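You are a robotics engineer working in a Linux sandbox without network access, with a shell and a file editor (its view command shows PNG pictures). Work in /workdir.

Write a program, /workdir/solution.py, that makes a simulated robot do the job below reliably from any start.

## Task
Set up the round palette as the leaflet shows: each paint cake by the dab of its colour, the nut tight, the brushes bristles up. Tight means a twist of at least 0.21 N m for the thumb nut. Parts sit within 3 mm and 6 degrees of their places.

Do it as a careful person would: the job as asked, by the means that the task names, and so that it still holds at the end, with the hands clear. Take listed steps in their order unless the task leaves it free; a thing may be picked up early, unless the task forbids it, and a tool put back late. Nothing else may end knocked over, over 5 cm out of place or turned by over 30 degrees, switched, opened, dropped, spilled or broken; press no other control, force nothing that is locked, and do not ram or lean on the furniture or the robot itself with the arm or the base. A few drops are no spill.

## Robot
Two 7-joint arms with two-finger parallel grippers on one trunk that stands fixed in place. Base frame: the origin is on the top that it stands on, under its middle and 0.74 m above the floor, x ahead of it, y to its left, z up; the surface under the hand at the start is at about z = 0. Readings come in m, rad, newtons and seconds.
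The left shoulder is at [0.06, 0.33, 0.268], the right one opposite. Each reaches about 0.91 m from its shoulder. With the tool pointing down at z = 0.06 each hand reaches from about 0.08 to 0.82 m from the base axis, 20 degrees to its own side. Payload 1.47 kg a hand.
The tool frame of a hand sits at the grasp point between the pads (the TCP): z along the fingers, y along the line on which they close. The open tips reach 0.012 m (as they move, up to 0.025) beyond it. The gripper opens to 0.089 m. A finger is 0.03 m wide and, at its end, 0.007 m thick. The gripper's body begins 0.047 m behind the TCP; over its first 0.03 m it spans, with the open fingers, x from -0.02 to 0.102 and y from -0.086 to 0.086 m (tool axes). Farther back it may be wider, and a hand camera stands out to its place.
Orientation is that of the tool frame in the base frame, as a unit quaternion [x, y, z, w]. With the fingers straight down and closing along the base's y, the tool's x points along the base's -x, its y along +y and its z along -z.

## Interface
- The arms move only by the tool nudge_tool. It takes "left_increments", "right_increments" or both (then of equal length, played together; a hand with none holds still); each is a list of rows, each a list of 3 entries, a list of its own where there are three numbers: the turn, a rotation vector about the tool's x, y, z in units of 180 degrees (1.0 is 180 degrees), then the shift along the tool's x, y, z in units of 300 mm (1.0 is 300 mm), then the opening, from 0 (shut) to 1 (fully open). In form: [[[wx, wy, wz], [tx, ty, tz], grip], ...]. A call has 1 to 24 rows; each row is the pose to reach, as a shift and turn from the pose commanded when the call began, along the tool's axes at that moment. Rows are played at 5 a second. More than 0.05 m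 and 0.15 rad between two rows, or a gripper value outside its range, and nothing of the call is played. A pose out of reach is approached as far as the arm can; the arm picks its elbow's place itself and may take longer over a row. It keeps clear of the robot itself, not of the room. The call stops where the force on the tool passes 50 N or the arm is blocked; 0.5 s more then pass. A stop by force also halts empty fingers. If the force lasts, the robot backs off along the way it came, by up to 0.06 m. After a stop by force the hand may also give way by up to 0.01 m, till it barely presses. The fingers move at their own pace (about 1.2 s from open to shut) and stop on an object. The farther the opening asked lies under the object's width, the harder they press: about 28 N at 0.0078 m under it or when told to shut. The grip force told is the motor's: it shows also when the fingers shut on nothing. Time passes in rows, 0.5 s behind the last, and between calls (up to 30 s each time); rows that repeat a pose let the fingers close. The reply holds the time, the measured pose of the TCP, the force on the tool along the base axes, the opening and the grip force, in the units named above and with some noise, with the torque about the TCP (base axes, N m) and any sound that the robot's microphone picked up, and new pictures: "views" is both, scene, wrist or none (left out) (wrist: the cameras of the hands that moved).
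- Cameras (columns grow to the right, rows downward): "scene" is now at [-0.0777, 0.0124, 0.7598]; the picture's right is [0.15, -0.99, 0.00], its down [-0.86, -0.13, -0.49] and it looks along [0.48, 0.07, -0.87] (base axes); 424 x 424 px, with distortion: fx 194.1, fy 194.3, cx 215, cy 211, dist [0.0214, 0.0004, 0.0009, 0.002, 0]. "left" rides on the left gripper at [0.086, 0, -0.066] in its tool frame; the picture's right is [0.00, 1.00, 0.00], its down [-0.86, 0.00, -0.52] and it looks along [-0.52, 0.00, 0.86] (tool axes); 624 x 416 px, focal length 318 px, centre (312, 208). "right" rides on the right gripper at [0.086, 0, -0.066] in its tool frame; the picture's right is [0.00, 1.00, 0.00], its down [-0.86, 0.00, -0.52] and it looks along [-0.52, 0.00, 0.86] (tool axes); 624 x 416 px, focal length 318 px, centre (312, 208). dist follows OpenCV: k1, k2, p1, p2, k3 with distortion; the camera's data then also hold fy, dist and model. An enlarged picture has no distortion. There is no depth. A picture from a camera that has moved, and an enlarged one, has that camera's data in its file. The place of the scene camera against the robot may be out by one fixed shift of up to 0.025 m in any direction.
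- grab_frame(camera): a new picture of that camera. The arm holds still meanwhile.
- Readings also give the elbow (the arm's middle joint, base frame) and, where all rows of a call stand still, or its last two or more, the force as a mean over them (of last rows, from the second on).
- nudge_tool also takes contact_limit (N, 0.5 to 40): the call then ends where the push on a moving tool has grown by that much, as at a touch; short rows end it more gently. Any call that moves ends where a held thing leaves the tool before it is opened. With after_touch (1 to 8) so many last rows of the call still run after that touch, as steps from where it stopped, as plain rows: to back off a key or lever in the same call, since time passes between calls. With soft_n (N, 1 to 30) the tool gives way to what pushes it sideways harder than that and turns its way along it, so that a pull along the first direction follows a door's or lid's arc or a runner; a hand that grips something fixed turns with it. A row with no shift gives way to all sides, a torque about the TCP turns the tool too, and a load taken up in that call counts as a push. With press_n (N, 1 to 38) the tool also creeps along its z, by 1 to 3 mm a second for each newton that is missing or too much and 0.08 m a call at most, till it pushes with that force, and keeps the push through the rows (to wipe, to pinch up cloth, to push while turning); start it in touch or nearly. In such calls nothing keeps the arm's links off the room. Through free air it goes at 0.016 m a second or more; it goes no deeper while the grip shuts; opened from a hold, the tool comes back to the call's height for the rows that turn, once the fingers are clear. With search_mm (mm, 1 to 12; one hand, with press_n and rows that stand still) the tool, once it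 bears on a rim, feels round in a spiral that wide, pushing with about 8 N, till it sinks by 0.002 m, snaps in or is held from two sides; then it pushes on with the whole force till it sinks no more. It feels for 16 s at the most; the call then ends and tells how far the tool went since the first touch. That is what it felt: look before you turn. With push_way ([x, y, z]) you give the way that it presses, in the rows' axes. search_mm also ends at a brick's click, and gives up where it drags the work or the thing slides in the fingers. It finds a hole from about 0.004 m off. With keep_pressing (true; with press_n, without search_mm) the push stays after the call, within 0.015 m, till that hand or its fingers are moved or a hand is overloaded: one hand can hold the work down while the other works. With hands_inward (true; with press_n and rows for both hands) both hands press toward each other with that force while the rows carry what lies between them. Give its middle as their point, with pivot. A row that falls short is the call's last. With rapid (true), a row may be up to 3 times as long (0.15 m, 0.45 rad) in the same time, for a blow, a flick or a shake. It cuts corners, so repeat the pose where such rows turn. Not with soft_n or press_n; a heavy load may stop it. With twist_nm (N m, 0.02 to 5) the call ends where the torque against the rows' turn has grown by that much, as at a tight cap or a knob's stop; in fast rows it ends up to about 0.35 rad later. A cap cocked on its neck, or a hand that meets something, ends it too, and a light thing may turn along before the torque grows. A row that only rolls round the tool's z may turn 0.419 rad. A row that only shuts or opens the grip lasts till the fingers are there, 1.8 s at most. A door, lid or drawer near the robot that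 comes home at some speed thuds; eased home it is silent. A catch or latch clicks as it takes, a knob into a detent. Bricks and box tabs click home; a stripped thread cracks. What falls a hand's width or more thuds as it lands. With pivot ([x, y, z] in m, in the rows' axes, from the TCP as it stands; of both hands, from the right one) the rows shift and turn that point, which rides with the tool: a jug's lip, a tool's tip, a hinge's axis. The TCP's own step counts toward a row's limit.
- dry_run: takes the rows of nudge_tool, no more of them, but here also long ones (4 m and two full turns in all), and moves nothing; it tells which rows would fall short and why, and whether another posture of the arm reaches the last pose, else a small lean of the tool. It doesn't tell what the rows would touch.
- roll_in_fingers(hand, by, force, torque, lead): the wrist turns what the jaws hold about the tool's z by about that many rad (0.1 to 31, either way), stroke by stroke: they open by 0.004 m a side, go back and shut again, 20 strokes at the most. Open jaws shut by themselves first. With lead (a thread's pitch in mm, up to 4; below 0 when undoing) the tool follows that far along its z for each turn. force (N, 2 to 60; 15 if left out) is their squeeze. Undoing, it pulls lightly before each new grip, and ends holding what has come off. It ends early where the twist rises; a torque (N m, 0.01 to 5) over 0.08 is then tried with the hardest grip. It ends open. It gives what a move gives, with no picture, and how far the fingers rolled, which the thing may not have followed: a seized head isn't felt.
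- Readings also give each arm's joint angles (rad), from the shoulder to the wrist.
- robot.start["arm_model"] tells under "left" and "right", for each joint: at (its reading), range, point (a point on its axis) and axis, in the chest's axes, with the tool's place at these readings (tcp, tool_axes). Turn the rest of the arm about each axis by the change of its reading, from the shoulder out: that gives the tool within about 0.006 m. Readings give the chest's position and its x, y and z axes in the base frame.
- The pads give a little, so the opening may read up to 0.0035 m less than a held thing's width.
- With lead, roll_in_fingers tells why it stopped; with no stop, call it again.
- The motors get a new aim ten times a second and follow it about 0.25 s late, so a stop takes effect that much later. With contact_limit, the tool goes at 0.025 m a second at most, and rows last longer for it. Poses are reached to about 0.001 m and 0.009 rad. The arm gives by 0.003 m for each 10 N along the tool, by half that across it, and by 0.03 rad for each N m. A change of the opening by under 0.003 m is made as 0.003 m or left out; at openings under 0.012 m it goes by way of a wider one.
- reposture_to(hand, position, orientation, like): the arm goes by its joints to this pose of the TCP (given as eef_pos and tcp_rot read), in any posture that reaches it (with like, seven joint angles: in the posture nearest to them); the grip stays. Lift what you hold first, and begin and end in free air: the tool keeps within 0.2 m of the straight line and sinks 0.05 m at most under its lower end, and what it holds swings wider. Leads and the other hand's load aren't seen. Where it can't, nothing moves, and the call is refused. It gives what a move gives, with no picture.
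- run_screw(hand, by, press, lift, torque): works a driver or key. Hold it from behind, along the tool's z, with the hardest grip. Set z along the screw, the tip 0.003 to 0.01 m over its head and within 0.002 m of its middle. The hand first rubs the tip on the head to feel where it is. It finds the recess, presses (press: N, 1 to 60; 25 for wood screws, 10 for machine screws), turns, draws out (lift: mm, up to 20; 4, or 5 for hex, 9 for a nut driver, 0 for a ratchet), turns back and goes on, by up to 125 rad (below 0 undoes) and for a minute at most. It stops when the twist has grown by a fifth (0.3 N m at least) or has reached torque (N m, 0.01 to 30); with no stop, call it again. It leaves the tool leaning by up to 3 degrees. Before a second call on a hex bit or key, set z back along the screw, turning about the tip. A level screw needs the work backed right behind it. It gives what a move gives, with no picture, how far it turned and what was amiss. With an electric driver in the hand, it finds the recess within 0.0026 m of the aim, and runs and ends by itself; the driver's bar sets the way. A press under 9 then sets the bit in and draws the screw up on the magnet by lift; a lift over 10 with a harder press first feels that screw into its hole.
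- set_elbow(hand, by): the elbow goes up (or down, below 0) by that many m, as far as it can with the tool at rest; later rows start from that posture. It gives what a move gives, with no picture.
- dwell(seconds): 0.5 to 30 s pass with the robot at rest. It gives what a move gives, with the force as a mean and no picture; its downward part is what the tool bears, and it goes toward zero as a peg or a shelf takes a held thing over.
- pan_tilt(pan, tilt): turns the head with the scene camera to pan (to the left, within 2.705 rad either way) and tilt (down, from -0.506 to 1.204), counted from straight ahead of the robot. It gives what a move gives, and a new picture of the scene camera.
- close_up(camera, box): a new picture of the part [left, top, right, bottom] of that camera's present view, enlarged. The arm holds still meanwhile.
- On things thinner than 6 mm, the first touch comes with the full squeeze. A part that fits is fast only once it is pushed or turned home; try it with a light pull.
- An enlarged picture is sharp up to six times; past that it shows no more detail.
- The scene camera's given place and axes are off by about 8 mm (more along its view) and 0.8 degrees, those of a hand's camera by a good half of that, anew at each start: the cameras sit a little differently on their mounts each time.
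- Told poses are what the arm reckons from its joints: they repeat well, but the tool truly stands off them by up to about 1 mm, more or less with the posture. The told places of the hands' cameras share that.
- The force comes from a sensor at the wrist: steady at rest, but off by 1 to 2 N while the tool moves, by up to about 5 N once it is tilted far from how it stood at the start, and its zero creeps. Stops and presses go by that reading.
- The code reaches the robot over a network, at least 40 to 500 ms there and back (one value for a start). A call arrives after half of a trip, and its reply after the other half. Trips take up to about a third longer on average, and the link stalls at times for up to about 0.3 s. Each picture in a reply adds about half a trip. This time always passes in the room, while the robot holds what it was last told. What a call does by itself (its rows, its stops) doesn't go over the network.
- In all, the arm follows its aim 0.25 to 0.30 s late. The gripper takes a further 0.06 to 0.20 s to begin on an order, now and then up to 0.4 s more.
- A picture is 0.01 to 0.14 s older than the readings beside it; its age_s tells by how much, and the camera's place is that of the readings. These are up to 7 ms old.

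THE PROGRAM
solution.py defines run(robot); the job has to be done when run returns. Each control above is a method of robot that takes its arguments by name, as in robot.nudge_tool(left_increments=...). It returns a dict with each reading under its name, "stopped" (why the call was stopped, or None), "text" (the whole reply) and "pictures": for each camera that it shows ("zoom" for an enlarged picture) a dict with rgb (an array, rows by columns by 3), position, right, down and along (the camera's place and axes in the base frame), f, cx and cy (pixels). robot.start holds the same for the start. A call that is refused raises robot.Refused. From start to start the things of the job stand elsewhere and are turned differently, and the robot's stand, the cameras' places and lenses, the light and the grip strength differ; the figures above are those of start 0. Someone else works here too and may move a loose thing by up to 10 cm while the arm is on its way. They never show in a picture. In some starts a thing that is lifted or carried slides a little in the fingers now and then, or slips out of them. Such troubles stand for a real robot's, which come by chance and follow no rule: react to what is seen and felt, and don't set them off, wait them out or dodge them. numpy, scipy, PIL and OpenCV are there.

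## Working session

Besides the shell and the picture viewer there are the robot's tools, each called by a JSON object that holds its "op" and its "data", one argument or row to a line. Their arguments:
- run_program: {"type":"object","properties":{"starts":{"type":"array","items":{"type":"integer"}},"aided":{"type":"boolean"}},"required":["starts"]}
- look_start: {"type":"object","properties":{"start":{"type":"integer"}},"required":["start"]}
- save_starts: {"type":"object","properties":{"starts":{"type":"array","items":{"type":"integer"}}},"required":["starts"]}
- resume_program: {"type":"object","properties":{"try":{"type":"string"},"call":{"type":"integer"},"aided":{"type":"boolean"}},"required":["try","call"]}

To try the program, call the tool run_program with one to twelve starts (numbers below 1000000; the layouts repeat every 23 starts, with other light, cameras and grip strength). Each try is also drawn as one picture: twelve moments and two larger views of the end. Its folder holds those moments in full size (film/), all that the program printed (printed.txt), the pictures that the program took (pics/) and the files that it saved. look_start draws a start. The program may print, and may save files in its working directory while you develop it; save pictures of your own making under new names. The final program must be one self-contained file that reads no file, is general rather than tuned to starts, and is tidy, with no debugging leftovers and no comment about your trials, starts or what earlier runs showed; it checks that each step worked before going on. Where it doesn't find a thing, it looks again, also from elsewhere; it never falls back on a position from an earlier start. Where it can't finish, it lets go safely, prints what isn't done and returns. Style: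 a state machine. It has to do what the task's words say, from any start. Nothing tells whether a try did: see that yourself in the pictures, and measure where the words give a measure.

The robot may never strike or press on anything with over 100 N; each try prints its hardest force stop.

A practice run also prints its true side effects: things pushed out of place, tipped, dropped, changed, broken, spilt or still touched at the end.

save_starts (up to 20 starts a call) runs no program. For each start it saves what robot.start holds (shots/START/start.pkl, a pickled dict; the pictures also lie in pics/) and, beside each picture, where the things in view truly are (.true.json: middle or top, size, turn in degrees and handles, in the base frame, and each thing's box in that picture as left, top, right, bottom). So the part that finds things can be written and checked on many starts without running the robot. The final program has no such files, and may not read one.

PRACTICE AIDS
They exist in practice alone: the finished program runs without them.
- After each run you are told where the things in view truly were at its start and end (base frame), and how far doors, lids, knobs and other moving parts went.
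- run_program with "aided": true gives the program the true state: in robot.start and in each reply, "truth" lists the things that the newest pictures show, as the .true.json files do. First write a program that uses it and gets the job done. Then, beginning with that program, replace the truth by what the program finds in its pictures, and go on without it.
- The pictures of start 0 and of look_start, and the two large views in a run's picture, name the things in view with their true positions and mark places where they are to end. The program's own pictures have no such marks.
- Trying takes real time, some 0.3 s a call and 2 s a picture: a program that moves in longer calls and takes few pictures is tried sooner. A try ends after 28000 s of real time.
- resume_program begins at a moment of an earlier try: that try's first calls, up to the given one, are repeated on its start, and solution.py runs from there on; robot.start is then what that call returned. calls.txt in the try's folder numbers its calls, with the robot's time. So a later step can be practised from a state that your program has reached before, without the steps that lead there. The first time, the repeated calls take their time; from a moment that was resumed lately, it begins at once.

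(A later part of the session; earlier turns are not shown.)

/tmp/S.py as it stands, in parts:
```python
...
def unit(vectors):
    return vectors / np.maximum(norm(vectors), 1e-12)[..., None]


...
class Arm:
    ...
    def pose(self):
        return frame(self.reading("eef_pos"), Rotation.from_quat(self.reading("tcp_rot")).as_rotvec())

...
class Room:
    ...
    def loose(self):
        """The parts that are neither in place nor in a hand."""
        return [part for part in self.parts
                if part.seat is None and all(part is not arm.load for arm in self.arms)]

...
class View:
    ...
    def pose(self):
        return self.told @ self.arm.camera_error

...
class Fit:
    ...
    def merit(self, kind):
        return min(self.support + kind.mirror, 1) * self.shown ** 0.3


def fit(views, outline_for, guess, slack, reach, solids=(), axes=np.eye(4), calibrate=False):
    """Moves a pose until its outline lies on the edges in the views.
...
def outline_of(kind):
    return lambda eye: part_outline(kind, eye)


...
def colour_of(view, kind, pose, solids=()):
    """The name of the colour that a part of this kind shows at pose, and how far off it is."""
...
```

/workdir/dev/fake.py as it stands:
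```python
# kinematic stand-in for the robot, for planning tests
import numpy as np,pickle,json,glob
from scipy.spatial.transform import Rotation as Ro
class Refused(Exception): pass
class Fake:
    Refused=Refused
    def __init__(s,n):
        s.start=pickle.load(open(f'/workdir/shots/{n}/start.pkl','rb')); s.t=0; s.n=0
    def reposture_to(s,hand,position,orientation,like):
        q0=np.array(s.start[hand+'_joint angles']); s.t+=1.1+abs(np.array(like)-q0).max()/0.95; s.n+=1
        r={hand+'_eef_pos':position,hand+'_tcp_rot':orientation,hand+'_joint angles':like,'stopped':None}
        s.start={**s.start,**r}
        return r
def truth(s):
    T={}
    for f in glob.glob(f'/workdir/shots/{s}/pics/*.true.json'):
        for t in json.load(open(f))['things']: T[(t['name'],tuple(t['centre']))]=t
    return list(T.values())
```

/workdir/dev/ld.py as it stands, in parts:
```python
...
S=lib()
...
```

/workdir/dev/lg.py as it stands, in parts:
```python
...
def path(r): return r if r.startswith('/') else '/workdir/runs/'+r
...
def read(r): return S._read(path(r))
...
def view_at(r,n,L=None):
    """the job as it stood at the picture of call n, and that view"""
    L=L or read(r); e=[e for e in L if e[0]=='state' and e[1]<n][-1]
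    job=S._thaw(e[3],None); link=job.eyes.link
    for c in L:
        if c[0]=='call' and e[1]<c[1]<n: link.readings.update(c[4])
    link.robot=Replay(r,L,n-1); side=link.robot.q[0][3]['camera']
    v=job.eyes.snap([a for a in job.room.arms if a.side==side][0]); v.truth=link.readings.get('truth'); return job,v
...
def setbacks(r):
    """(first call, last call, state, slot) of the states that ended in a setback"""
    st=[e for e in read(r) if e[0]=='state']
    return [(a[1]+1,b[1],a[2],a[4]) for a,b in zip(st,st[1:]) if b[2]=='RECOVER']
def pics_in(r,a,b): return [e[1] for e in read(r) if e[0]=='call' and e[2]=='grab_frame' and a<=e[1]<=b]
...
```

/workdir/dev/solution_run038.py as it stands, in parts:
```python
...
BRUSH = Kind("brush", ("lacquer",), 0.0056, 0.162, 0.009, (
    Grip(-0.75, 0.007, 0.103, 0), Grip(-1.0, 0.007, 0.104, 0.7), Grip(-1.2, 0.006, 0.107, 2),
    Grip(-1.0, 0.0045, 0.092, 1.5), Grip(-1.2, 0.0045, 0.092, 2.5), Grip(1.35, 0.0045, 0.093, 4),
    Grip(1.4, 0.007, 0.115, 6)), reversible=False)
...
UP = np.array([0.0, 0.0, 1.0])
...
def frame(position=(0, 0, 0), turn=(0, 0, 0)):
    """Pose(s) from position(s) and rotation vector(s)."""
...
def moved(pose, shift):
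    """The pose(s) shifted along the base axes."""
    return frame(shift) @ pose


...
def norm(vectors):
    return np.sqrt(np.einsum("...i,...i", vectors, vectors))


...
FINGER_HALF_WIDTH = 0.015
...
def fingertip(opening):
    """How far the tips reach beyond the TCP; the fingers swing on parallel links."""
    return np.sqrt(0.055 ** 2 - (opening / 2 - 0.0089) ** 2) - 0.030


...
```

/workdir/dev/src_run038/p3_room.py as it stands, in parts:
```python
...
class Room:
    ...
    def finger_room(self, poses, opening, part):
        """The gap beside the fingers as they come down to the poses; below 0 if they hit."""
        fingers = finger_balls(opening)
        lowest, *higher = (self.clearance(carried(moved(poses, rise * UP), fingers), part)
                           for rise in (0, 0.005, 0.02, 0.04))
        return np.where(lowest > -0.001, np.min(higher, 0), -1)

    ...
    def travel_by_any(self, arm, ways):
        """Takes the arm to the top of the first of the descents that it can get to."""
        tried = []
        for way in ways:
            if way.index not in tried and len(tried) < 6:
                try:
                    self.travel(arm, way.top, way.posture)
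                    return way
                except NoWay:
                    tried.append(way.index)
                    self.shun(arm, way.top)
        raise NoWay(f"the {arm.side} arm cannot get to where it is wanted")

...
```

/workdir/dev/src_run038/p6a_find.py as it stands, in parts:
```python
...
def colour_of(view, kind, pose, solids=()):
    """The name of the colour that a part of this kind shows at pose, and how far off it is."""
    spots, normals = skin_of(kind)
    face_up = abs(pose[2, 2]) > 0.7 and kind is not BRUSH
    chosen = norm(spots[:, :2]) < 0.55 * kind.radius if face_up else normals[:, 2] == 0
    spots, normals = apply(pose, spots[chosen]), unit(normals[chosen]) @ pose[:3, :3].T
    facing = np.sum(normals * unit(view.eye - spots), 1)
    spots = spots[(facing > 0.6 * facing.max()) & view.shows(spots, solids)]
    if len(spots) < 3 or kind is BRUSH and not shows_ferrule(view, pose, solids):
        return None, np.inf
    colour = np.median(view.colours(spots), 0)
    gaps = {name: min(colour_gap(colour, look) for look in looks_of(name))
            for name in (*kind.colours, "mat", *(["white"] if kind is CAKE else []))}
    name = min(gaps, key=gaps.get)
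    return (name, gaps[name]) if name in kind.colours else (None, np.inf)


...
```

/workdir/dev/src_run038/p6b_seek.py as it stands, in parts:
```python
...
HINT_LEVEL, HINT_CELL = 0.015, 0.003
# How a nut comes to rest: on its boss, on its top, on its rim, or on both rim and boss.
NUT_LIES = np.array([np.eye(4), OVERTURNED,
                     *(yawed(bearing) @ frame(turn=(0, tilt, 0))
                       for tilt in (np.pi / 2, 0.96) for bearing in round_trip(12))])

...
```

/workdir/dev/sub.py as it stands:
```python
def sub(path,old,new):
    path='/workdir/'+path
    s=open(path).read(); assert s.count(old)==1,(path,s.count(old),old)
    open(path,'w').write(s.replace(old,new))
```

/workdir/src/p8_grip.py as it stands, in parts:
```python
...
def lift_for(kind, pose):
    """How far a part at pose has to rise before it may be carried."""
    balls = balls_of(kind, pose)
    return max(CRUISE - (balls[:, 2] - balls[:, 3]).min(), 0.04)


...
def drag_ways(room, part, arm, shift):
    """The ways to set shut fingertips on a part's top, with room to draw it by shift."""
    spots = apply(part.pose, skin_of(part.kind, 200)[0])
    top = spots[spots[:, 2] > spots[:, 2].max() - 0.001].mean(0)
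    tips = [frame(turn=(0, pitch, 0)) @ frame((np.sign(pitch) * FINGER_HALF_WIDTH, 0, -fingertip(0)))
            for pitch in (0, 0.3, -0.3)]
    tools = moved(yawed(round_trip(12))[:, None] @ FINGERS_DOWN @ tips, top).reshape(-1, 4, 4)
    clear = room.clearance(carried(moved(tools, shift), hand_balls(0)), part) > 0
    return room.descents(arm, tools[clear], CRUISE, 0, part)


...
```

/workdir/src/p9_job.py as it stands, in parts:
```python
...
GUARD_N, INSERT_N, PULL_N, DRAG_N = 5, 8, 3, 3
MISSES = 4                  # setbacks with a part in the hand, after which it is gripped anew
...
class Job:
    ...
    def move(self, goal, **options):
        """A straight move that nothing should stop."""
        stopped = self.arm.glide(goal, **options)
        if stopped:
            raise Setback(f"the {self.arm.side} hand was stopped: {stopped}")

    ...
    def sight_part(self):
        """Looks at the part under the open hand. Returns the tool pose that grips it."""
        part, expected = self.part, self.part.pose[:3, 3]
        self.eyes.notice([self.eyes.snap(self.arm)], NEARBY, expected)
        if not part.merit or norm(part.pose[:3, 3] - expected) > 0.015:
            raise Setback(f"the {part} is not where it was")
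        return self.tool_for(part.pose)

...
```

```bash
cd /workdir && cat src/p9_job.py
```

```text
# ---------------------------------------------------------------------------------------------
# The job
# ---------------------------------------------------------------------------------------------

SURVEY_SPOTS = np.array([(0.32, 0, 0), (0.55, 0.1, 0), (0.12, 0.1, 0),
                         (0.3, 0.38, 0), (0.55, 0.5, 0), (0.2, 0.68, 0)])       # on the left side
SLIM_OPENING = 0.012
NEARBY = 0.14               # how far from its last place a part is looked for first
STRAY = 0.008               # how far beside its reckoned place a part may go in
GUARD_N, INSERT_N, PULL_N, DRAG_N = 5, 8, 3, 3
MISSES = 4                  # setbacks with a part in the hand, after which it is gripped anew
PATIENCE = 20               # setbacks without progress, after which the job is given up
REVIEWS = 3
# Besides setbacks: what a picture raises that shows nothing to measure.
TROUBLES = (Setback, ValueError, IndexError, cv2.error)


class State(Enum):
    SURVEY = auto()
    CHOOSE = auto()
    SEARCH = auto()
    APPROACH = auto()
    DRAG = auto()
    GRASP = auto()
    CARRY = auto()
    ALIGN = auto()
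    INSERT = auto()
    TIGHTEN = auto()
    RELEASE = auto()
    VERIFY = auto()
    SET_DOWN = auto()
    RECOVER = auto()
    REVIEW = auto()
    FINISH = auto()
    DONE = auto()


class Job:
    """The state machine. Each state is the method of its name, which returns the next state."""

    def __init__(self, robot):
        link = Link(robot)
        self.room = Room([Arm(link, side) for side in ("left", "right")])
        self.eyes = Eyes(link, self.room)
        self.slots = leaflet_slots()
        self.room.parts = [Part(slot.kind, slot.colour) for slot in self.slots if not slot.screwed]
        self.arm = self.room.arms[0]    # the arm at work
        self.slot = self.part = None    # the step in hand
        self.surveyed = False
        self.toured = deque(maxlen=30)  # (spot, view): what the next views of these spots should vary
        self.progress = 0               # the most slots that have been filled so far
        self.setbacks = 0               # since the last progress
        self.misses = 0                 # setbacks since the part was gripped
        self.reviews = 0

    def run(self):
        state = State.SURVEY
        while state is not State.DONE:
            state = self.step(state)

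    def step(self, state):
        try:
            return getattr(self, state.name.lower())()
        except TROUBLES as trouble:
            print(f"{state.name.lower()}: {trouble}")
            return State.RECOVER

    # -- helpers ------------------------------------------------------------------------------

    def tool_for(self, pose):
        """The tool pose, nearest to the present one, that has the part at pose."""
        arm = self.arm
        return matched(self.part.kind, pose, arm.aim @ arm.hold) @ inverse(arm.hold)

    def over_seat(self, height):
        return self.tool_for(self.room.dish @ self.slot.pose @ frame(height * UP))

    def gap_to_seat(self):
        return (self.arm.pose @ self.arm.hold)[2, 3] - self.slot.pose[2, 3]

    def open_side(self, slot):
        """The direction from which a slot is seen best: from above and from outside the dish."""
        return unit(unit(self.room.dish[:3, :3] @ slot.pose[:3, 3] * [1, 1, 0]) + UP)

    def move(self, goal, **options):
        """A straight move that nothing should stop."""
        stopped = self.arm.glide(goal, **options)
        if stopped:
            raise Setback(f"the {self.arm.side} hand was stopped: {stopped}")

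    def tour(self, arm, spots, distance):
        """Views of those of the spots that the arm can get over, one by one."""
        self.arm = arm
        arm.set_opening(SLIM_OPENING)
        for spot in spots:
            earlier = [view for at, view in self.toured if view.arm is arm and norm(at - spot) < 0.05]
            with suppress(NoWay):
                view = self.eyes.look_at(arm, spot, distance, earlier=earlier)
                self.toured.append((spot, view))
                yield view

    def sweep(self, arm):
        return self.tour(arm, SURVEY_SPOTS * [1, arm.outward, 1], 0.48)

    def search_views(self):
        """Views round the part's last place, then of the dish, then all over the table."""
        room = self.room
        for pose in (self.part.pose, room.dish):
            if pose is not None:
                spot = pose[:3, 3] * [1, 1, 0]
                arm = min(room.arms, key=lambda arm: norm(arm.shoulder - spot) - 0.1 * (arm is self.arm))
                yield from self.tour(arm, [spot, spot], 0.36)
        for arm in (self.arm, room.other(self.arm)):
            yield from self.sweep(arm)

    def sight_part(self):
        """Looks at the part under the open hand. Returns the tool pose that grips it."""
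        part, expected = self.part, self.part.pose[:3, 3]
        self.eyes.notice([self.eyes.snap(self.arm)], NEARBY, expected)
        if not part.merit or norm(part.pose[:3, 3] - expected) > 0.015:
            raise Setback(f"the {part} is not where it was")
        return self.tool_for(part.pose)

    def line_up_with_holes(self, view):
        """Lays the brush's slot through its holes in the two plates, as these sit now."""
        hole = PLATE_HOLES[norm(PLATE_HOLES[:, :2] - self.slot.pose[:2, 3]).argmin()]
        lower, upper = (slot for slot in self.slots if slot.kind is PLATE)
        seat = self.eyes.seat_of(view, upper.part, upper)
        if seat is not None:
            upper.part.seat = seat
        bottom, top = (apply(slot.part.seat, hole[None])[0] for slot in (lower, upper))
        axis = unit(top - bottom)
        self.slot.pose = aligned(frame(bottom + axis * (BRUSH.height - PLATE.height) / 2), axis)

    def check_load(self):
        if not self.arm.is_gripping():
            raise Setback(f"the {self.part} has left the fingers")

    def lower(self):
        """Lowers the part in its slot until it touches."""
        axis = (self.room.dish @ self.slot.pose)[:3, 2]
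        self.arm.glide(moved(self.arm.aim, -axis * (self.gap_to_seat() + 0.006)),
                       stride=0.01, contact_limit=INSERT_N)

    def is_home(self):
        """Whether the part is far enough in to be let go; the nut has to stand a light pull."""
        self.check_load()
        gap = self.gap_to_seat()
        if norm(self.arm.pose[:2, 3] - self.over_seat(gap)[:2, 3]) > STRAY:
            raise Setback(f"the {self.part} has slid past its place")
        if self.part.kind is not NUT or gap > NUT.drop:
            return gap <= self.part.kind.drop
        self.arm.press_down(GUARD_N)
        stopped = self.arm.rise(0.01, stride=0.0015, contact_limit=PULL_N)
        if stopped and self.gap_to_seat() < gap + 0.001:
            return True
        self.lower()
        return False

    def let_go(self):
        """Opens the fingers just enough; the part stays where it is."""
        arm, part = self.arm, self.part
        part.pose = arm.pose @ arm.hold
        arm.set_opening(2 * part.kind.radius + RELEASE_PLAY)
        arm.load = None

    def put_down(self):
        """Lowers the load until it touches whatever is below, and lets go."""
        self.arm.rise(-self.arm.lowest() - 0.003, stride=0.02, contact_limit=GUARD_N)
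        self.let_go()
        self.part.lose()

    def back_off(self):
        """Gets the hand up into free air; a load that is gone or stuck is given up."""
        arm = self.arm
        if arm.load and (not arm.is_gripping() or arm.rise(0.015, stride=0.005, contact_limit=INSERT_N)):
            self.let_go()
            self.part.lose()
        if not arm.load and arm.is_gripping():
            arm.set_opening(arm.opening + RELEASE_PLAY)
        if arm.lowest() < CRUISE + BRUSH.height:
            arm.rise(max(CRUISE - arm.lowest(), 0.02), stride=0.02, contact_limit=2 * INSERT_N)

    def enter(self, slot, seat):
        """Notes that the part sits in that slot, at seat."""
        self.part.seat, self.part.merit, slot.part = seat, 1.0, self.part
        self.room.place_dish(self.room.dish)
        self.room.shunned, self.misses = [], 0
        self.toured.clear()
        filled = sum(slot.part is not None for slot in self.slots)
        if filled > self.progress:
            self.progress, self.setbacks = filled, 0

    def strike(self, part):
        """Notes that a part is not in its place after all."""
        part.lose()
        for slot in self.slots:
            if slot.part is part:
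                slot.part = None

    # -- states -------------------------------------------------------------------------------

    def survey(self):
        """Charts the table, calibrates both cameras on the dish and finds the parts."""
        room, eyes = self.room, self.eyes
        arms = sorted(room.arms, key=lambda arm: arm.outward * arm.pose[1, 3])
        for arm in arms:
            arm.mat_colour = None
        views = [view for arm in arms for view in self.sweep(arm)]
        if not eyes.spot_dish(views):
            raise Setback("the dish is not to be seen")
        eyes.chart(views)
        for self.arm in reversed(arms):
            views.append(eyes.calibrate(self.arm))
        table = eyes.chart(views)
        eyes.notice(views, 0.4)
        room.clutter = clutter(*table, room.solids())
        self.surveyed = True
        return State.CHOOSE

    def choose(self):
        """Takes up the leaflet's next step."""
        self.slot = next((slot for slot in self.slots if slot.part is None), None)
        if self.slot is None:
            return State.REVIEW
        if self.slot.screwed:
            self.part = self.slots[self.slots.index(self.slot) - 1].part
            return State.TIGHTEN
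        self.part = min(filter(self.slot.is_for, self.room.loose()),
                        key=lambda part: (part.merit > 0, part.attempts))
        return State.APPROACH if self.part.merit else State.SEARCH

    def search(self):
        """Looks for a part that is lost; it may turn out to sit in its place."""
        part, tried = self.part, []
        for view in self.search_views():
            self.eyes.notice([view], 0.4)
            if not part.merit:
                with suppress(NoWay):
                    self.eyes.seek(view, part, tried)
            if part.merit:
                seat = inverse(self.room.dish) @ part.pose
                for slot in self.slots:
                    if slot.part is None and slot.is_for(part) and slot.holds(seat):
                        self.enter(slot, matched(part.kind, seat, slot.pose))
                        break
                return State.CHOOSE
        raise Setback(f"the {part} is not to be found")

    def approach(self):
        """Brings an open hand over the part and looks whether it is still there."""
        room, part, kind = self.room, self.part, self.part.kind
        part.attempts += 1
        to_slot, to_mat = partial(place_ways, room, part, self.slot), partial(lay_ways, room, part)
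        choice = (choose_grip(room, part, fitting_holds(kind), to_slot, self.arm)
                  or choose_grip(room, part, spare_holds(kind), to_mat, self.arm))
        if choice is None and part.upset:
            return State.DRAG
        if choice is None:
            part.lose()
            raise Setback(f"no hand can take the {part}")
        self.arm, self.arm.hold, picks = choice
        room.make_way_for(self.arm)
        self.arm.set_opening(2 * kind.radius + FINGER_PLAY)
        room.travel_by_any(self.arm, picks)
        self.move(moved(self.sight_part(), min(lift_for(kind, part.pose), 0.05) * UP))
        return State.GRASP

    def drag(self):
        """Draws a part that no hand can take into the open, with the fingertips on its top."""
        room, part = self.room, self.part
        print(f"drag: the {part} is hemmed in")
        shift = way_out(room, part)
        if not drag_ways(room, part, self.arm, shift):
            self.arm = room.other(self.arm)
        arm, ways = self.arm, drag_ways(room, part, self.arm, shift)
        part.lose()
        room.make_way_for(arm)
        arm.set_opening(0)
        room.shun(arm, room.travel_by_any(arm, ways).top)
        if arm.rise(-CRUISE - 0.004, stride=0.01, contact_limit=DRAG_N):
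            arm.press_down(DRAG_N)
            arm.glide(moved(arm.aim, shift), stride=0.004, contact_limit=GUARD_N)
        return State.RECOVER

    def grasp(self):
        """Goes down to the part, grips it and lifts it."""
        arm, part, width = self.arm, self.part, 2 * self.part.kind.radius
        goal = self.sight_part()
        self.room.shun(arm, goal)
        if self.room.finger_room(goal[None], arm.opening, part)[0] < 0.001:
            raise Setback(f"there is no room for the fingers at the {part}")
        if norm(goal[:2, 3] - arm.aim[:2, 3]) > 0.001:
            self.move(moved(goal, (arm.aim[2, 3] - goal[2, 3]) * UP))
        stopped = arm.glide(goal, contact_limit=GUARD_N) and arm.pose[2, 3] > goal[2, 3] + 0.002
        if not stopped:
            arm.set_opening(width - SQUEEZE)
        if stopped or not arm.is_gripping() or arm.opening > width + 0.003:
            part.lose()
            raise Setback(f"the fingers have not got the {part}")
        arm.load, self.misses = part, 0
        self.move(moved(goal, lift_for(part.kind, part.pose) * UP), stride=0.02)
        self.check_load()
        return State.CARRY

    def carry(self):
        """Takes the part over its slot. A hand with a brush cannot see the dish from there."""
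        arm, part = self.arm, self.part
        if part.kind is BRUSH or self.misses:
            view = self.eyes.view_dish(arm)
            self.eyes.measure_hold(view)
            if part.kind is BRUSH:
                self.line_up_with_holes(view)
        ways = place_ways(self.room, part, self.slot, arm, arm.hold)
        if not ways:
            return State.SET_DOWN
        self.room.travel_by_any(arm, ways)
        self.check_load()
        return State.ALIGN

    def align(self):
        """Measures the part in the fingers against the dish, from high up and from just above."""
        arm, eyes, kind = self.arm, self.eyes, self.part.kind
        side_view = eyes.view_from_aside(arm) if kind is BRUSH else None
        view = eyes.snap(arm)
        if kind is BRUSH:
            unmoved = side_view is None or eyes.register(side_view)
        else:
            unmoved = eyes.follow_dish(view)
        eyes.measure_hold(view, side_view)
        if not unmoved and not self.misses:
            raise Setback("the dish is not where it was")
        if not self.room.descents(arm, self.over_seat(0)[None], self.slot.rise,
                                  2 * kind.radius + RELEASE_PLAY, self.part):
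            raise Setback(f"as the {self.part} sits in the fingers, they have no room")
        self.move(self.over_seat(self.slot.mouth + 0.012), stride=0.02, contact_limit=INSERT_N)
        if kind is not BRUSH:
            view = eyes.snap(arm)
            eyes.measure_hold(view)
            eyes.follow_dish(view)
        return State.INSERT

    def insert(self):
        """Lowers the part until it touches; if that is too early, presses and feels for the hole."""
        arm, part = self.arm, self.part
        self.move(self.over_seat(self.slot.mouth + 0.005), stride=0.01, contact_limit=INSERT_N)
        self.lower()
        feel = {"search_mm": 4}
        aids = {BRUSH: [{}, {}, {}], NUT: [feel]}.get(part.kind, [{}, {}, feel, {}])
        while not self.is_home():
            gap = self.gap_to_seat()
            if not aids:
                self.room.shun(arm, self.over_seat(0))
                raise Setback(f"the {part} stopped {gap * 1000:.1f} mm over its seat")
            arm.press_down(INSERT_N, **aids.pop(0))
            if part.kind.drop < self.gap_to_seat() < gap - 0.003:
                self.lower()
        if self.gap_to_seat() < -0.004:
            raise Setback(f"the {part} has met nothing at its seat")
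        return State.RELEASE

    def tighten(self):
        """Grips the nut from straight above and screws it down until it takes the twist."""
        room, nut, hold = self.room, self.part, hold_for(NUT, NUT.grips[0])
        if self.misses:
            self.eyes.view_dish(self.arm)
        if not place_ways(room, nut, self.slot, self.arm, hold):
            self.arm = room.other(self.arm)
        arm, arm.hold = self.arm, hold
        room.make_way_for(arm)
        arm.set_opening(2 * NUT.radius + RELEASE_PLAY)
        room.travel_by_any(arm, place_ways(room, nut, self.slot, arm, hold))
        if not self.eyes.follow_dish(self.eyes.snap(arm)) and not self.misses:
            raise Setback("the dish is not where it was")
        for _ in range(6):
            to_go = max(nut.seat[2, 3] - self.slot.pose[2, 3], 0)
            self.move(self.over_seat(to_go), contact_limit=GUARD_N)
            stopped = arm.roll(20, force=15, torque=TIGHTENING_NM, lead=THREAD_PITCH_MM)["stopped"]
            nut.seat[2, 3] = self.slot.pose[2, 3] + self.gap_to_seat()
            if stopped and "torque" in stopped and self.gap_to_seat() < SEAT_SHIFT:
                return State.RELEASE
        self.strike(nut)
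        raise Setback("the nut does not get tight")

    def release(self):
        self.let_go()
        self.part.pose = self.room.dish @ self.slot.pose
        self.move(self.over_seat(self.slot.rise), stride=0.02)
        return State.VERIFY

    def verify(self):
        """Looks whether the part sits in its slot, from other sides if need be."""
        eyes, part, slot = self.eyes, self.part, self.slot
        views = [] if part.kind is BRUSH else [eyes.snap(self.arm)]
        seat = eyes.seat_of(views[0], part, slot) if views and eyes.follow_dish(views[0]) else None
        while seat is None and len(views) < 3:
            views.append(eyes.view_dish(self.arm, 0.15, views, [self.open_side(slot)]))
            seat = eyes.seat_of(views[-1], part, slot)
        if seat is None:
            self.strike(part)
            raise Setback(f"the {part} does not sit in its place")
        self.enter(slot, seat)
        return State.CHOOSE

    def set_down(self):
        """Lays the load on a free spot, so that it can be gripped anew."""
        room, arm = self.room, self.arm
        way = room.travel_by_any(arm, lay_ways(room, self.part, arm, arm.hold))
        room.shun(arm, way.top)
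        self.put_down()
        return State.RECOVER

    def recover(self):
        """Gets the hand clear after a setback and decides where to go on."""
        self.setbacks += 1
        self.misses += 1
        if self.setbacks > PATIENCE:
            return State.FINISH
        loaded = self.arm.load is not None
        self.back_off()
        if not self.surveyed:
            return State.SURVEY
        if self.arm.load:
            return State.CARRY if self.misses < MISSES else State.SET_DOWN
        if loaded and norm((inverse(self.room.dish @ self.slot.pose) @ self.part.pose)[:2, 3]) < STRAY:
            return State.VERIFY
        return State.CHOOSE

    def review(self):
        """Looks whether the cakes and brushes, which nothing fastens, are all still in place."""
        if self.reviews == REVIEWS:
            return State.FINISH
        self.reviews += 1
        self.arm.set_opening(SLIM_OPENING)
        doubtful, views = [slot for slot in self.slots if slot.kind in (CAKE, BRUSH)], []
        while doubtful and len(views) < 5:
            sides = [self.open_side(doubtful[0])] if views else []
            view = self.eyes.view_dish(self.arm, 0.15, views, sides)
            views.append(view)
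            doubtful = [slot for slot in doubtful if self.eyes.seat_of(view, slot.part, slot) is None]
        for slot in doubtful:
            print(f"review: the {slot} does not sit in its place")
            self.strike(slot.part)
        return State.CHOOSE if doubtful else State.FINISH

    def finish(self):
        """Lets go, takes the hands clear and tells what is not done."""
        try:
            if self.arm.load:
                self.put_down()
            self.back_off()
            for arm in (self.arm, self.room.other(self.arm)):
                self.room.park(arm)
        except TROUBLES as trouble:
            print(f"finish: {trouble}")
        missing = [str(slot) for slot in self.slots if slot.part is None]
        print("not in place: " + ", ".join(missing) if missing else "the palette is set up")
        return State.DONE


def run(robot):
    Job(robot).run()
```

```bash
cd /workdir && cat dev/lg.py && cat dev/hook.py && ls runs | tail -30 && ls /tmp/*.py | tail -30
```

```text
# log tools: python3 dev/lg.py RUN [from [to]]
import sys; sys.path[:0]=['/workdir/dev']
from ld import *
import re
exec(open('/workdir/dev/hook.py').read().split('def run(robot)')[0],S.__dict__)
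def path(r): return r if r.startswith('/') else '/workdir/runs/'+r
import functools
@functools.cache
def read(r): return S._read(path(r))
import functools
@functools.cache
def picfiles(r):
    ns=[e[1] for e in read(r) if e[0]=='call' and e[2]=='grab_frame']
    fs=sorted(glob.glob(path(r)+'/pics/*.png'),key=lambda f:int(f.split('/')[-1].split('_')[0]))
    return dict(zip(ns,fs[len(fs)-len(ns):]))
def withpics(r,n,rep):
    rep=dict(rep)
    if rep.get('pictures'):
        rep['pictures']={k:{**v,'rgb':cv2.imread(picfiles(r)[n])[...,::-1]} for k,v in rep['pictures'].items()}
    return rep
class Replay:
    class Refused(Exception): pass
    def __init__(s,r,L,n):
        s.r=r; s.q=[e for e in L if e[0] in('call','refused') and e[1]>n]; s.start=L[0][1]
    def __getattr__(s,name):
        def call(**kw):
            e=s.q.pop(0); assert e[2]==name,(e[1],e[2],name)
            s.n=e[1]
            if e[0]=='refused': raise s.Refused(e[4])
            return withpics(s.r,e[1],e[4])
        return call
def job_at(r,n,L=None,name=None):
    L=L or read(r); e=[e for e in L if e[0]=='state' and e[1]<=n and name in(None,e[2])][-1]
    return S._thaw(e[3],Replay(r,L,e[1])),S.State[e[2]]
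def view_at(r,n,L=None):
    """the job as it stood at the picture of call n, and that view"""
    L=L or read(r); e=[e for e in L if e[0]=='state' and e[1]<n][-1]
    job=S._thaw(e[3],None); link=job.eyes.link
    for c in L:
        if c[0]=='call' and e[1]<c[1]<n: link.readings.update(c[4])
    link.robot=Replay(r,L,n-1); side=link.robot.q[0][3]['camera']
    v=job.eyes.snap([a for a in job.room.arms if a.side==side][0]); v.truth=link.readings.get('truth'); return job,v
def show(r,a=0,b=10**9):
    for e in read(r):
        if e[0]=='start' or not a<=e[1]<=b: continue
        if e[0]=='state': print(f'-- {e[2]} {e[4]} t={e[5]:.0f}')
        elif e[0]=='refused': print(e[1],e[2],'REFUSED',e[4][:150])
        else:
            kw,rep=e[3],e[4]; h=kw.get('hand') or kw.get('camera') or ('left' if 'left_increments' in kw else 'right')
            if e[2]=='grab_frame': print(e[1],'pic',h); continue
            rows=kw.get(h+'_increments'); o={k:(np.round(v,3).tolist()) for k,v in kw.items() if k not in('hand','position','orientation','like',h+'_increments')}
            print(e[1],e[2][:5],h[0],f'{len(rows)}r g{rows[-1][2]*88.8:.1f}' if rows else '',o or '',np.round(np.array(rep[h+'_eef_pos'])*1000,1).tolist(),'F',rep[h+'_wrist_force'],'w',rep[h+'_width'],rep[h+'_gripper_force'],re.sub(r'\(.*?hand\)','',rep['stopped'] or '')[:70])
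def overlay(v,items,crop=None,scale=1):
    im=np.clip(v.image,0,255).astype(np.uint8)
    x0,y0,x1,y1=crop or (0,0,*v.size); im=cv2.resize(im[y0:y1,x0:x1],None,fx=scale,fy=scale,interpolation=cv2.INTER_CUBIC)
    for outline,pose,solids in items:
        t=S.trace(v,outline,pose,0,solids)
        if t:
            for p,s,e in zip(v.pixels(S.apply(pose,t.points)),t.sharp,abs(t.misfit(pose))):
                q=(p-[x0,y0]+.5)*scale-.5; cv2.circle(im,tuple(map(int,q.round())),1,(0,255,0) if s and e<1.2 else (255,0,0) if s else (0,0,255),-1)
    return im

def setbacks(r):
    """(first call, last call, state, slot) of the states that ended in a setback"""
    st=[e for e in read(r) if e[0]=='state']
    return [(a[1]+1,b[1],a[2],a[4]) for a,b in zip(st,st[1:]) if b[2]=='RECOVER']
def pics_in(r,a,b): return [e[1] for e in read(r) if e[0]=='call' and e[2]=='grab_frame' and a<=e[1]<=b]
def save(ims,cols=None,name='m'):
    h=max(i.shape[0] for i in ims); w=max(i.shape[1] for i in ims); cols=cols or len(ims)
    ims=[np.pad(np.clip(i,0,255).astype(np.uint8),((0,h-i.shape[0]),(0,w-i.shape[1]),(0,0))) for i in ims]; ims+=[ims[0]*0]*(-len(ims)%cols)
    cv2.imwrite(f'/workdir/pics/{name}.png',np.vstack([np.hstack(ims[k:k+cols]) for k in range(0,len(ims),cols)])[...,::-1])
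if __name__=='__main__': show(sys.argv[1],*map(int,sys.argv[2:]))


# ---- development hooks (not part of the final program)
import pickle as _pk, time as _tm, os as _os
_OPT = dict(resume=None, stop_after=None)
try: _OPT.update(eval(open('/workdir/dev/opt.txt').read()))
except FileNotFoundError: pass
class _Rec:
    def __init__(s, robot):
        s.r = robot; s.start = robot.start; s.Refused = robot.Refused; s.n = 0; s.f = open('log.pkl', 'wb'); s.t = robot.start.get('time_s', 0)
        s.put('start', s.slim(robot.start))
    def slim(s, r):
        r = dict(r)
        if r.get('pictures'): r['pictures'] = {k: {**v, 'rgb': None} for k, v in r['pictures'].items()}
        return r
    def put(s, *a): _pk.dump(a, s.f); s.f.flush()
    def __getattr__(s, name):
        def call(**kw):
            s.n += 1
            try: r = getattr(s.r, name)(**kw)
            except s.r.Refused as e:
                s.put('refused', s.n, name, kw, str(e)); raise
            s.t = r.get('time_s', s.t)
            s.put('call', s.n, name, kw, s.slim(r)); return r
        return call
def _freeze(job):
    link = job.eyes.link; robot = link.robot; pics = link.readings.pop('pictures', None); link.robot = None
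    class P(_pk.Pickler):
        def persistent_id(s, o):
            if isinstance(o, Kind): return ('kind', KINDS.index(o))
            if isinstance(o, np.ndarray) and o.ndim == 3 and o.shape[0] > 400: return ('cls', 'UP')
            if isinstance(o, Solid) and o in UNSURVEYED: return ('uns', UNSURVEYED.index(o))
            if isinstance(o, type) and globals().get(o.__name__) is o and o.__module__ == __name__: return ('cls', o.__name__)
    import io; b = io.BytesIO(); P(b).dump(job); link.robot = robot
    return b.getvalue()
def _thaw(data, robot):
    import io
    class U(_pk.Unpickler):
        def persistent_load(s, p): return KINDS[p[1]] if p[0] == 'kind' else UNSURVEYED[p[1]] if p[0] == 'uns' else globals()[p[1]]
    job = U(io.BytesIO(data)).load(); job.eyes.link.robot = robot
    job.__dict__.setdefault('toured', deque(maxlen=30))
    for a in job.room.arms: a.__dict__.setdefault('mount_shifts', []); a.__dict__.setdefault('mat_colour', None if a.__dict__.get('mat_tint') is None else 125 * np.exp(np.insert(a.mat_tint, 1, 0))); a.column = COLUMN + [*a.shoulder[:2], 0, 0]
    return job
def _read(path):
    out = []
    with open(path + '/log.pkl', 'rb') as f:
        try:
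            while True: out.append(_pk.load(f))
        except EOFError: return out
def run(robot):
    rec = _Rec(robot); state = State.SURVEY
    if _OPT['resume']:
        path, n = _OPT['resume']
        e = [e for e in _read(path) if e[0] == 'state' and e[1] == n][0]
        job = _thaw(e[3], rec); state = State[e[2]]; rec.n = n
    else: job = Job(rec)
    t0 = _tm.time()
    while state is not State.DONE:
        rec.put('state', rec.n, state.name, _freeze(job), str(job.slot), rec.t, _tm.time() - t0)
        if _OPT['stop_after'] is not None and sum(s.part is not None for s in job.slots) >= _OPT['stop_after'] and job.surveyed: break
        if job.setbacks >= _OPT.get('setbacks', 5): print('DEV STOP'); break
        state = job.step(state)
    print('calls', rec.n, 'sim', round(rec.t), 'real', round(_tm.time() - t0), 'cpu', round(_tm.process_time()))
if _OPT.get('drops'):
    _grasp = Job.grasp; _seen = []; _plan = []
    def _dropping(self):
        if not _plan:
            g = np.random.default_rng(int(abs(self.room.dish[0, 3]) * 1e7))
            _plan.extend([-1, *g.choice(12, _OPT['drops'][0], replace=False)])
            for n, p in zip((12 + 2 * g.integers(2), 13, 15, 17 + g.integers(4)), _OPT['drops'][1:]):
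                if g.random() < p: _plan.append(n)
        out = _grasp(self); n = self.slots.index(self.slot)
        if n in _plan and n not in _seen:
            _seen.append(n); arm = self.arm; g = arm.grip
            arm.set_opening(2 * self.part.kind.radius + 0.006); arm.set_opening(g)
            print('DROP', self.part); self.check_load()
        return out
    Job.grasp = _dropping

if _OPT.get('flings'):
    _carry = Job.carry; _fseen = []; _fplan = []; _rng = []
    def _flinging(self):
        if not _fplan:
            g = np.random.default_rng(int(abs(self.room.dish[0, 3]) * 1e7)); _rng.append(g)
            _fplan.extend([-1, *g.choice(np.arange(3, 12), _OPT['flings'][0], replace=False)])
            for n, p in zip((12 + 2 * g.integers(2), 13, 15, 17 + g.integers(4)), _OPT['flings'][1:]):
                if g.random() < p: _fplan.append(n)
        out = _carry(self); n = self.slots.index(self.slot)
        if n in _fplan and n not in _fseen and out is State.ALIGN:
            _fseen.append(n); arm = self.arm; grip = arm.grip; g = _rng[0]
            here = (arm.aim @ arm.hold)[:3, 3] * [1, 1, 0]; back = unit(self.part.pose[:3, 3] * [1, 1, 0] - here)
            if self.part.kind is CAKE: back = unit(self.room.dish[:3, 3] * [1, 1, 0] - here + g.normal(0, .06, 3) * [1, 1, 0])
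            start = moved(arm.aim, back * g.uniform(0.06, 0.12) + 0.01 * UP); arm.glide(start)
            arm.grip = 2 * self.part.kind.radius + 0.01
            arm.glide(moved(start, -back * 0.06), stride=0.02); arm.set_opening(grip)
            print('FLING', self.part); self.check_load()
        return out
    Job.carry = _flinging
037_start2005
037_start2006
037_start2007
037_start2008
037_start2009
037_start2010
037_start2011
038_start2012
038_start2013
038_start2014
038_start2015
038_start2016
038_start2017
038_start2018
038_start2019
038_start2020
038_start2021
038_start2022
039_start3000
039_start3001
039_start3002
039_start3003
039_start3004
039_start3005
039_start3006
039_start3007
039_start3008
039_start3009
039_start3010
039_start3011
/tmp/c.py
/tmp/d.py
/tmp/d1.py
/tmp/d2.py
/tmp/e.py
/tmp/ed1.py
/tmp/ed2.py
/tmp/ed3.py
/tmp/ed4.py
/tmp/exp.py
/tmp/f.py
/tmp/final_v1.py
/tmp/g.py
/tmp/p3_scatter.py
/tmp/sb.py
/tmp/sol_before.py
/tmp/t.py
/tmp/t1.py
/tmp/t10.py
/tmp/t11.py
/tmp/t12.py
/tmp/t2.py
/tmp/t3.py
/tmp/t4.py
/tmp/t5.py
/tmp/t6.py
/tmp/t7.py
/tmp/t8.py
/tmp/t9.py
/tmp/v.py
```

```bash
cd /workdir && cat > /tmp/c1.py <<'E'
import sys; sys.path[:0]=['/workdir/dev']
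from lg import *
for r in ('039_start3009','039_start3011'):
    for a,b,st,slot in setbacks(r):
        if st not in('APPROACH','GRASP'): continue
        p=pics_in(r,a,b)
        if not p: continue
        job,v=view_at(r,p[-1])
        st0=[e for e in read(r) if e[0]=='state' and e[1]<p[-1]][-1]
        parts=[q for q in job.room.loose() if q.upset and q.merit]
        for q in parts:
            f=S.fit([v],S.outline_of(q.kind),q.pose,S.ON_A_LEVEL,0.003)
            face=q.pose[:3,2]@S.unit(v.eye-q.pose[:3,3])
            print(r,p[-1],st,q,'up %.2f face %.2f'%(q.pose[2,2],face),'fit %.2f shown %.2f'%(f.merit(q.kind),f.shown),S.colour_of(v,q.kind,f.pose))
E
python3 /tmp/c1.py; cat dev/sub.py; cat dev/ld.py
```

```text
039_start3009 410 GRASP brush plate up -0.63 face -1.00 fit 0.95 shown 1.00 (None, inf)
039_start3009 410 GRASP brush plate up -1.00 face -0.66 fit 0.00 shown 0.00 (None, inf)
039_start3009 451 GRASP brush plate up -0.62 face -1.00 fit 0.94 shown 1.00 (None, inf)
039_start3009 451 GRASP brush plate up -1.00 face -0.44 fit 0.00 shown 0.00 (None, inf)
039_start3009 489 GRASP brush plate up -0.63 face -1.00 fit 0.93 shown 1.00 (None, inf)
039_start3009 489 GRASP brush plate up -1.00 face -0.45 fit 0.00 shown 0.00 (None, inf)
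039_start3009 530 GRASP brush plate up -0.63 face -1.00 fit 0.88 shown 1.00 (None, inf)
039_start3009 530 GRASP brush plate up 1.00 face 0.65 fit 0.00 shown 0.00 (None, inf)
039_start3009 570 GRASP brush plate up -0.63 face -1.00 fit 0.99 shown 1.00 (None, inf)
039_start3009 570 GRASP brush plate up 1.00 face 0.45 fit 0.00 shown 0.00 (None, inf)
039_start3009 609 GRASP brush plate up -0.63 face -1.00 fit 0.95 shown 1.00 (None, inf)
039_start3009 609 GRASP brush plate up 1.00 face 0.66 fit 0.00 shown 0.00 (None, inf)
039_start3009 626 APPROACH brush plate up 0.63 face 0.90 fit 0.79 shown 0.50 ('wood', np.float64(0.24936951264322718))
039_start3009 626 APPROACH brush plate up 1.00 face 0.92 fit 0.53 shown 1.00 ('wood', np.float64(0.10372508048360034))
039_start3011 484 GRASP thumb nut up 0.69 face 1.00 fit 0.94 shown 1.00 (None, inf)
039_start3011 500 APPROACH thumb nut up 0.68 face 0.99 fit 0.63 shown 1.00 ('brass', np.float64(0.0614278983270922))
039_start3011 507 GRASP thumb nut up 0.68 face 1.00 fit 0.73 shown 1.00 (None, inf)
039_start3011 527 GRASP thumb nut up 0.70 face 0.51 fit 0.57 shown 1.00 ('brass', np.float64(0.16483491665996333))
039_start3011 546 GRASP thumb nut up 0.69 face 1.00 fit 0.72 shown 1.00 (None, inf)
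039_start3011 563 GRASP thumb nut up 0.68 face 1.00 fit 0.73 shown 1.00 (None, inf)
039_start3011 579 APPROACH thumb nut up 0.69 face 0.99 fit 0.66 shown 1.00 ('brass', np.float64(0.0491564504215413))
039_start3011 586 GRASP thumb nut up 0.69 face 1.00 fit 0.70 shown 1.00 (None, inf)
039_start3011 601 APPROACH thumb nut up 0.67 face 0.99 fit 0.66 shown 1.00 ('brass', np.float64(0.0490526325207915))
039_start3011 608 GRASP thumb nut up 0.67 face 1.00 fit 0.67 shown 1.00 (None, inf)
039_start3011 641 GRASP thumb nut up 0.70 face 0.99 fit 0.58 shown 1.00 ('brass', np.float64(0.03680876745288297))
039_start3011 662 GRASP thumb nut up 0.70 face 1.00 fit 0.72 shown 1.00 (None, inf)
def sub(path,old,new):
    path='/workdir/'+path
    s=open(path).read(); assert s.count(old)==1,(path,s.count(old),old)
    open(path,'w').write(s.replace(old,new))
import sys,pickle,glob,types,numpy as np,cv2,importlib.util
sys.path[:0]=['/workdir/dev']
from mont import mont
import fake
np.set_printoptions(precision=4,suppress=True,linewidth=220)
def lib():
    m=types.ModuleType('S'); sys.modules['S']=m
    src=''.join(open(f).read() for f in sorted(glob.glob('/workdir/src/p*.py')))
    open('/tmp/S.py','w').write(src); exec(compile(src,'/tmp/S.py','exec'),m.__dict__); return m
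S=lib()
def mkview(e,arm):
    arm.pose=e['tool']; t=e['told']
    v=S.View(arm,dict(position=t[:3,3],right=t[:3,0],down=t[:3,1],along=t[:3,2],f=e['focal'],cx=e['centre'][0]+.5,cy=e['centre'][1]+.5,rgb=e['rgb']),e['blockers'][34:])
    v.rgb=e['rgb']; v.name=e['name']; v.truth=e.get('truth'); v.e=e; return v
class A:
    def __init__(s,side): s.side=side; s.camera_error=np.eye(4); s.load=None; s.opening=0.012; s.mat_tint=None
def load(path):
    L=pickle.load(open(path+'/log.pkl','rb')); arms={h:A(h) for h in('left','right')}
    return [mkview(e,arms[e['side']]) for e in L if 'rgb' in e],arms
def survey(n): return load(glob.glob(f'/workdir/runs/01[12]_start{n}')[0])
def truth(vs):
    T={}
    for v in vs:
        for t in v.truth or []: T[(t['name'],tuple(t['centre']))]=t
    return list(T.values())
def calibrated(n):
    vs,arms=survey(n); R=[S.find_dish(v) for v in vs]
    for side,arm in arms.items():
        V=[v for v,r in zip(vs,R) if r is not None and v.arm is arm]; g=[r for v,r in zip(vs,R) if r is not None and v.arm is arm][0]
        f=S.fit(V,S.dish_outline,g,S.ON_A_LEVEL,0.012,calibrate=True); f=S.fit(V,S.dish_outline,f.pose,S.ON_A_LEVEL,0.003,calibrate=True)
    return vs,arms,f.pose
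def draw(v,outline_for,pose,half=None,scale=3,solids=()):
    t=S.trace(v,outline_for,pose,0,solids); c=v.pixels(pose[:3,3]); 
    if t is None: return np.zeros((10,10,3),np.uint8)
    px=v.pixels(S.apply(pose,t.points)); half=half or int(abs(px-c).max()+8)
    M=np.array([[scale,0,-(c[0]-half)*scale],[0,scale,-(c[1]-half)*scale]],float)
    im=np.clip(cv2.warpAffine(v.image,M,(int(2*half*scale),)*2,flags=cv2.INTER_CUBIC),0,255).astype(np.uint8)
    m=abs(t.misfit(pose))
    for p,s,e in zip(px,t.sharp,m):
        q=(M@[*p,1]).round().astype(int); cv2.circle(im,tuple(map(int,q)),1,(0,255,0) if s and e<1 else (255,0,0) if s else (0,0,255),-1)
    return im
```

```bash
cd /workdir && cp dev/solution_run038.py solution.py && cat > /tmp/ed5.py <<'E'
import sys; sys.path[:0]=['/workdir/dev']
from sub import sub
sub('src/p6a_find.py','''    face_up = abs(pose[2, 2]) > 0.7 and kind is not BRUSH
    chosen = norm(spots[:, :2]) < 0.55 * kind.radius if face_up else normals[:, 2] == 0
''','''    by_face = kind is not BRUSH and (np.abs([UP, unit(view.eye - pose[:3, 3])] @ pose[:3, 2]) > 0.7).any()
    chosen = norm(spots[:, :2]) < 0.55 * kind.radius if by_face else normals[:, 2] == 0
''')
sub('src/p3_room.py','for rise in (0, 0.005, 0.02, 0.04))','for rise in (0, 0.005, 0.02, 0.035, 0.05, 0.065, 0.08))')
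sub('src/p3_room.py','''            if way.index not in tried and len(tried) < 6:
''','''            if len(tried) < 10 and all(np.abs(way.posture - posture).max() > 0.25 for posture in tried):
''')
sub('src/p3_room.py','tried.append(way.index)','tried.append(way.posture)')
sub('src/p9_job.py','''                       stride=0.01, contact_limit=INSERT_N)

    def is_home''','''                       stride=0.003, contact_limit=INSERT_N)

    def is_home''')
sub('src/p9_job.py','''        self.move(moved(self.sight_part(), min(lift_for(kind, part.pose), 0.05) * UP))
''','''        goal = self.sight_part()
        self.move(moved(goal, min(lift_for(kind, part.pose), 0.05) * UP), contact_limit=INSERT_N)
''')
sub('src/p9_job.py','key=lambda part: (part.merit > 0, part.attempts))','key=lambda part: (part.merit > 0, part.attempts - MISSES * part.upset))')
sub('src/p8_grip.py','''    tips = [frame(turn=(0, pitch, 0)) @ frame((np.sign(pitch) * FINGER_HALF_WIDTH, 0, -fingertip(0)))
            for pitch in (0, 0.3, -0.3)]
''','''    tips = [frame(turn=(0, pitch, 0)) @ frame((share * FINGER_HALF_WIDTH, 0, -fingertip(0)))
            for pitch, share in ((0, 0), (0, 0.85), (0, -0.85), (0.3, 1), (-0.3, -1))]
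''')
sub('src/p6b_seek.py','''# How a nut comes to rest: on its boss, on its top, on its rim, or on both rim and boss.
''','''# How a nut comes to rest: on its boss, on its top, on its rim, on rim and boss, or propped up.
''')
sub('src/p6b_seek.py','for tilt in (np.pi / 2, 0.96) for','for tilt in (np.pi / 2, 0.96, 2.3) for')
E
python3 /tmp/ed5.py && grep -n "\.index" src/*.py; python3 /tmp/c1.py | head -20; cat /tmp/sb.py
```

```text
src/p7_eyes.py:217:            hint, close = hints[guesses.index(guess)], []
src/p9_job.py:227:            self.part = self.slots[self.slots.index(self.slot) - 1].part
039_start3009 410 GRASP brush plate up -0.63 face -1.00 fit 0.95 shown 1.00 ('wood', np.float64(0.12691922619714677))
039_start3009 410 GRASP brush plate up -1.00 face -0.66 fit 0.00 shown 0.00 (None, inf)
039_start3009 451 GRASP brush plate up -0.62 face -1.00 fit 0.94 shown 1.00 ('wood', np.float64(0.1178039043549594))
039_start3009 451 GRASP brush plate up -1.00 face -0.44 fit 0.00 shown 0.00 (None, inf)
039_start3009 489 GRASP brush plate up -0.63 face -1.00 fit 0.93 shown 1.00 ('wood', np.float64(0.12522838993912175))
039_start3009 489 GRASP brush plate up -1.00 face -0.45 fit 0.00 shown 0.00 (None, inf)
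039_start3009 530 GRASP brush plate up -0.63 face -1.00 fit 0.88 shown 1.00 ('wood', np.float64(0.12720661162760682))
039_start3009 530 GRASP brush plate up 1.00 face 0.65 fit 0.00 shown 0.00 (None, inf)
039_start3009 570 GRASP brush plate up -0.63 face -1.00 fit 0.99 shown 1.00 ('wood', np.float64(0.12519058350899212))
039_start3009 570 GRASP brush plate up 1.00 face 0.45 fit 0.00 shown 0.00 (None, inf)
039_start3009 609 GRASP brush plate up -0.63 face -1.00 fit 0.95 shown 1.00 ('wood', np.float64(0.12324973575047066))
039_start3009 609 GRASP brush plate up 1.00 face 0.66 fit 0.00 shown 0.00 (None, inf)
039_start3009 626 APPROACH brush plate up 0.63 face 0.90 fit 0.79 shown 0.50 ('wood', np.float64(0.08390844039325003))
039_start3009 626 APPROACH brush plate up 1.00 face 0.92 fit 0.53 shown 1.00 ('wood', np.float64(0.10372508048360034))
039_start3011 484 GRASP thumb nut up 0.69 face 1.00 fit 0.94 shown 1.00 ('brass', np.float64(0.01903991254102838))
039_start3011 500 APPROACH thumb nut up 0.68 face 0.99 fit 0.63 shown 1.00 ('brass', np.float64(0.041015044546525374))
039_start3011 507 GRASP thumb nut up 0.68 face 1.00 fit 0.73 shown 1.00 ('brass', np.float64(0.017419262718134123))
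039_start3011 527 GRASP thumb nut up 0.70 face 0.51 fit 0.57 shown 1.00 ('brass', np.float64(0.16483491665996333))
039_start3011 546 GRASP thumb nut up 0.69 face 1.00 fit 0.72 shown 1.00 ('brass', np.float64(0.011340330748872546))
039_start3011 563 GRASP thumb nut up 0.68 face 1.00 fit 0.73 shown 1.00 ('brass', np.float64(0.02337148261883076))
import sys; sys.path[:0]=['/workdir/dev']
from lg import *
for s in sys.argv[1:]:
    r=glob.glob(f'/workdir/runs/{s}')[0].split('/')[-1]
    print(r,[(a,b,st[:4],sl.split()[0]+sl[-4:]) for a,b,st,sl in setbacks(r)][:26])
    for e in read(r):
        if e[0]=='call' and 'passed its limit' in (e[4].get('stopped') or ''): print('  FORCE',e[1],e[2],e[4]['stopped'][:100])
```

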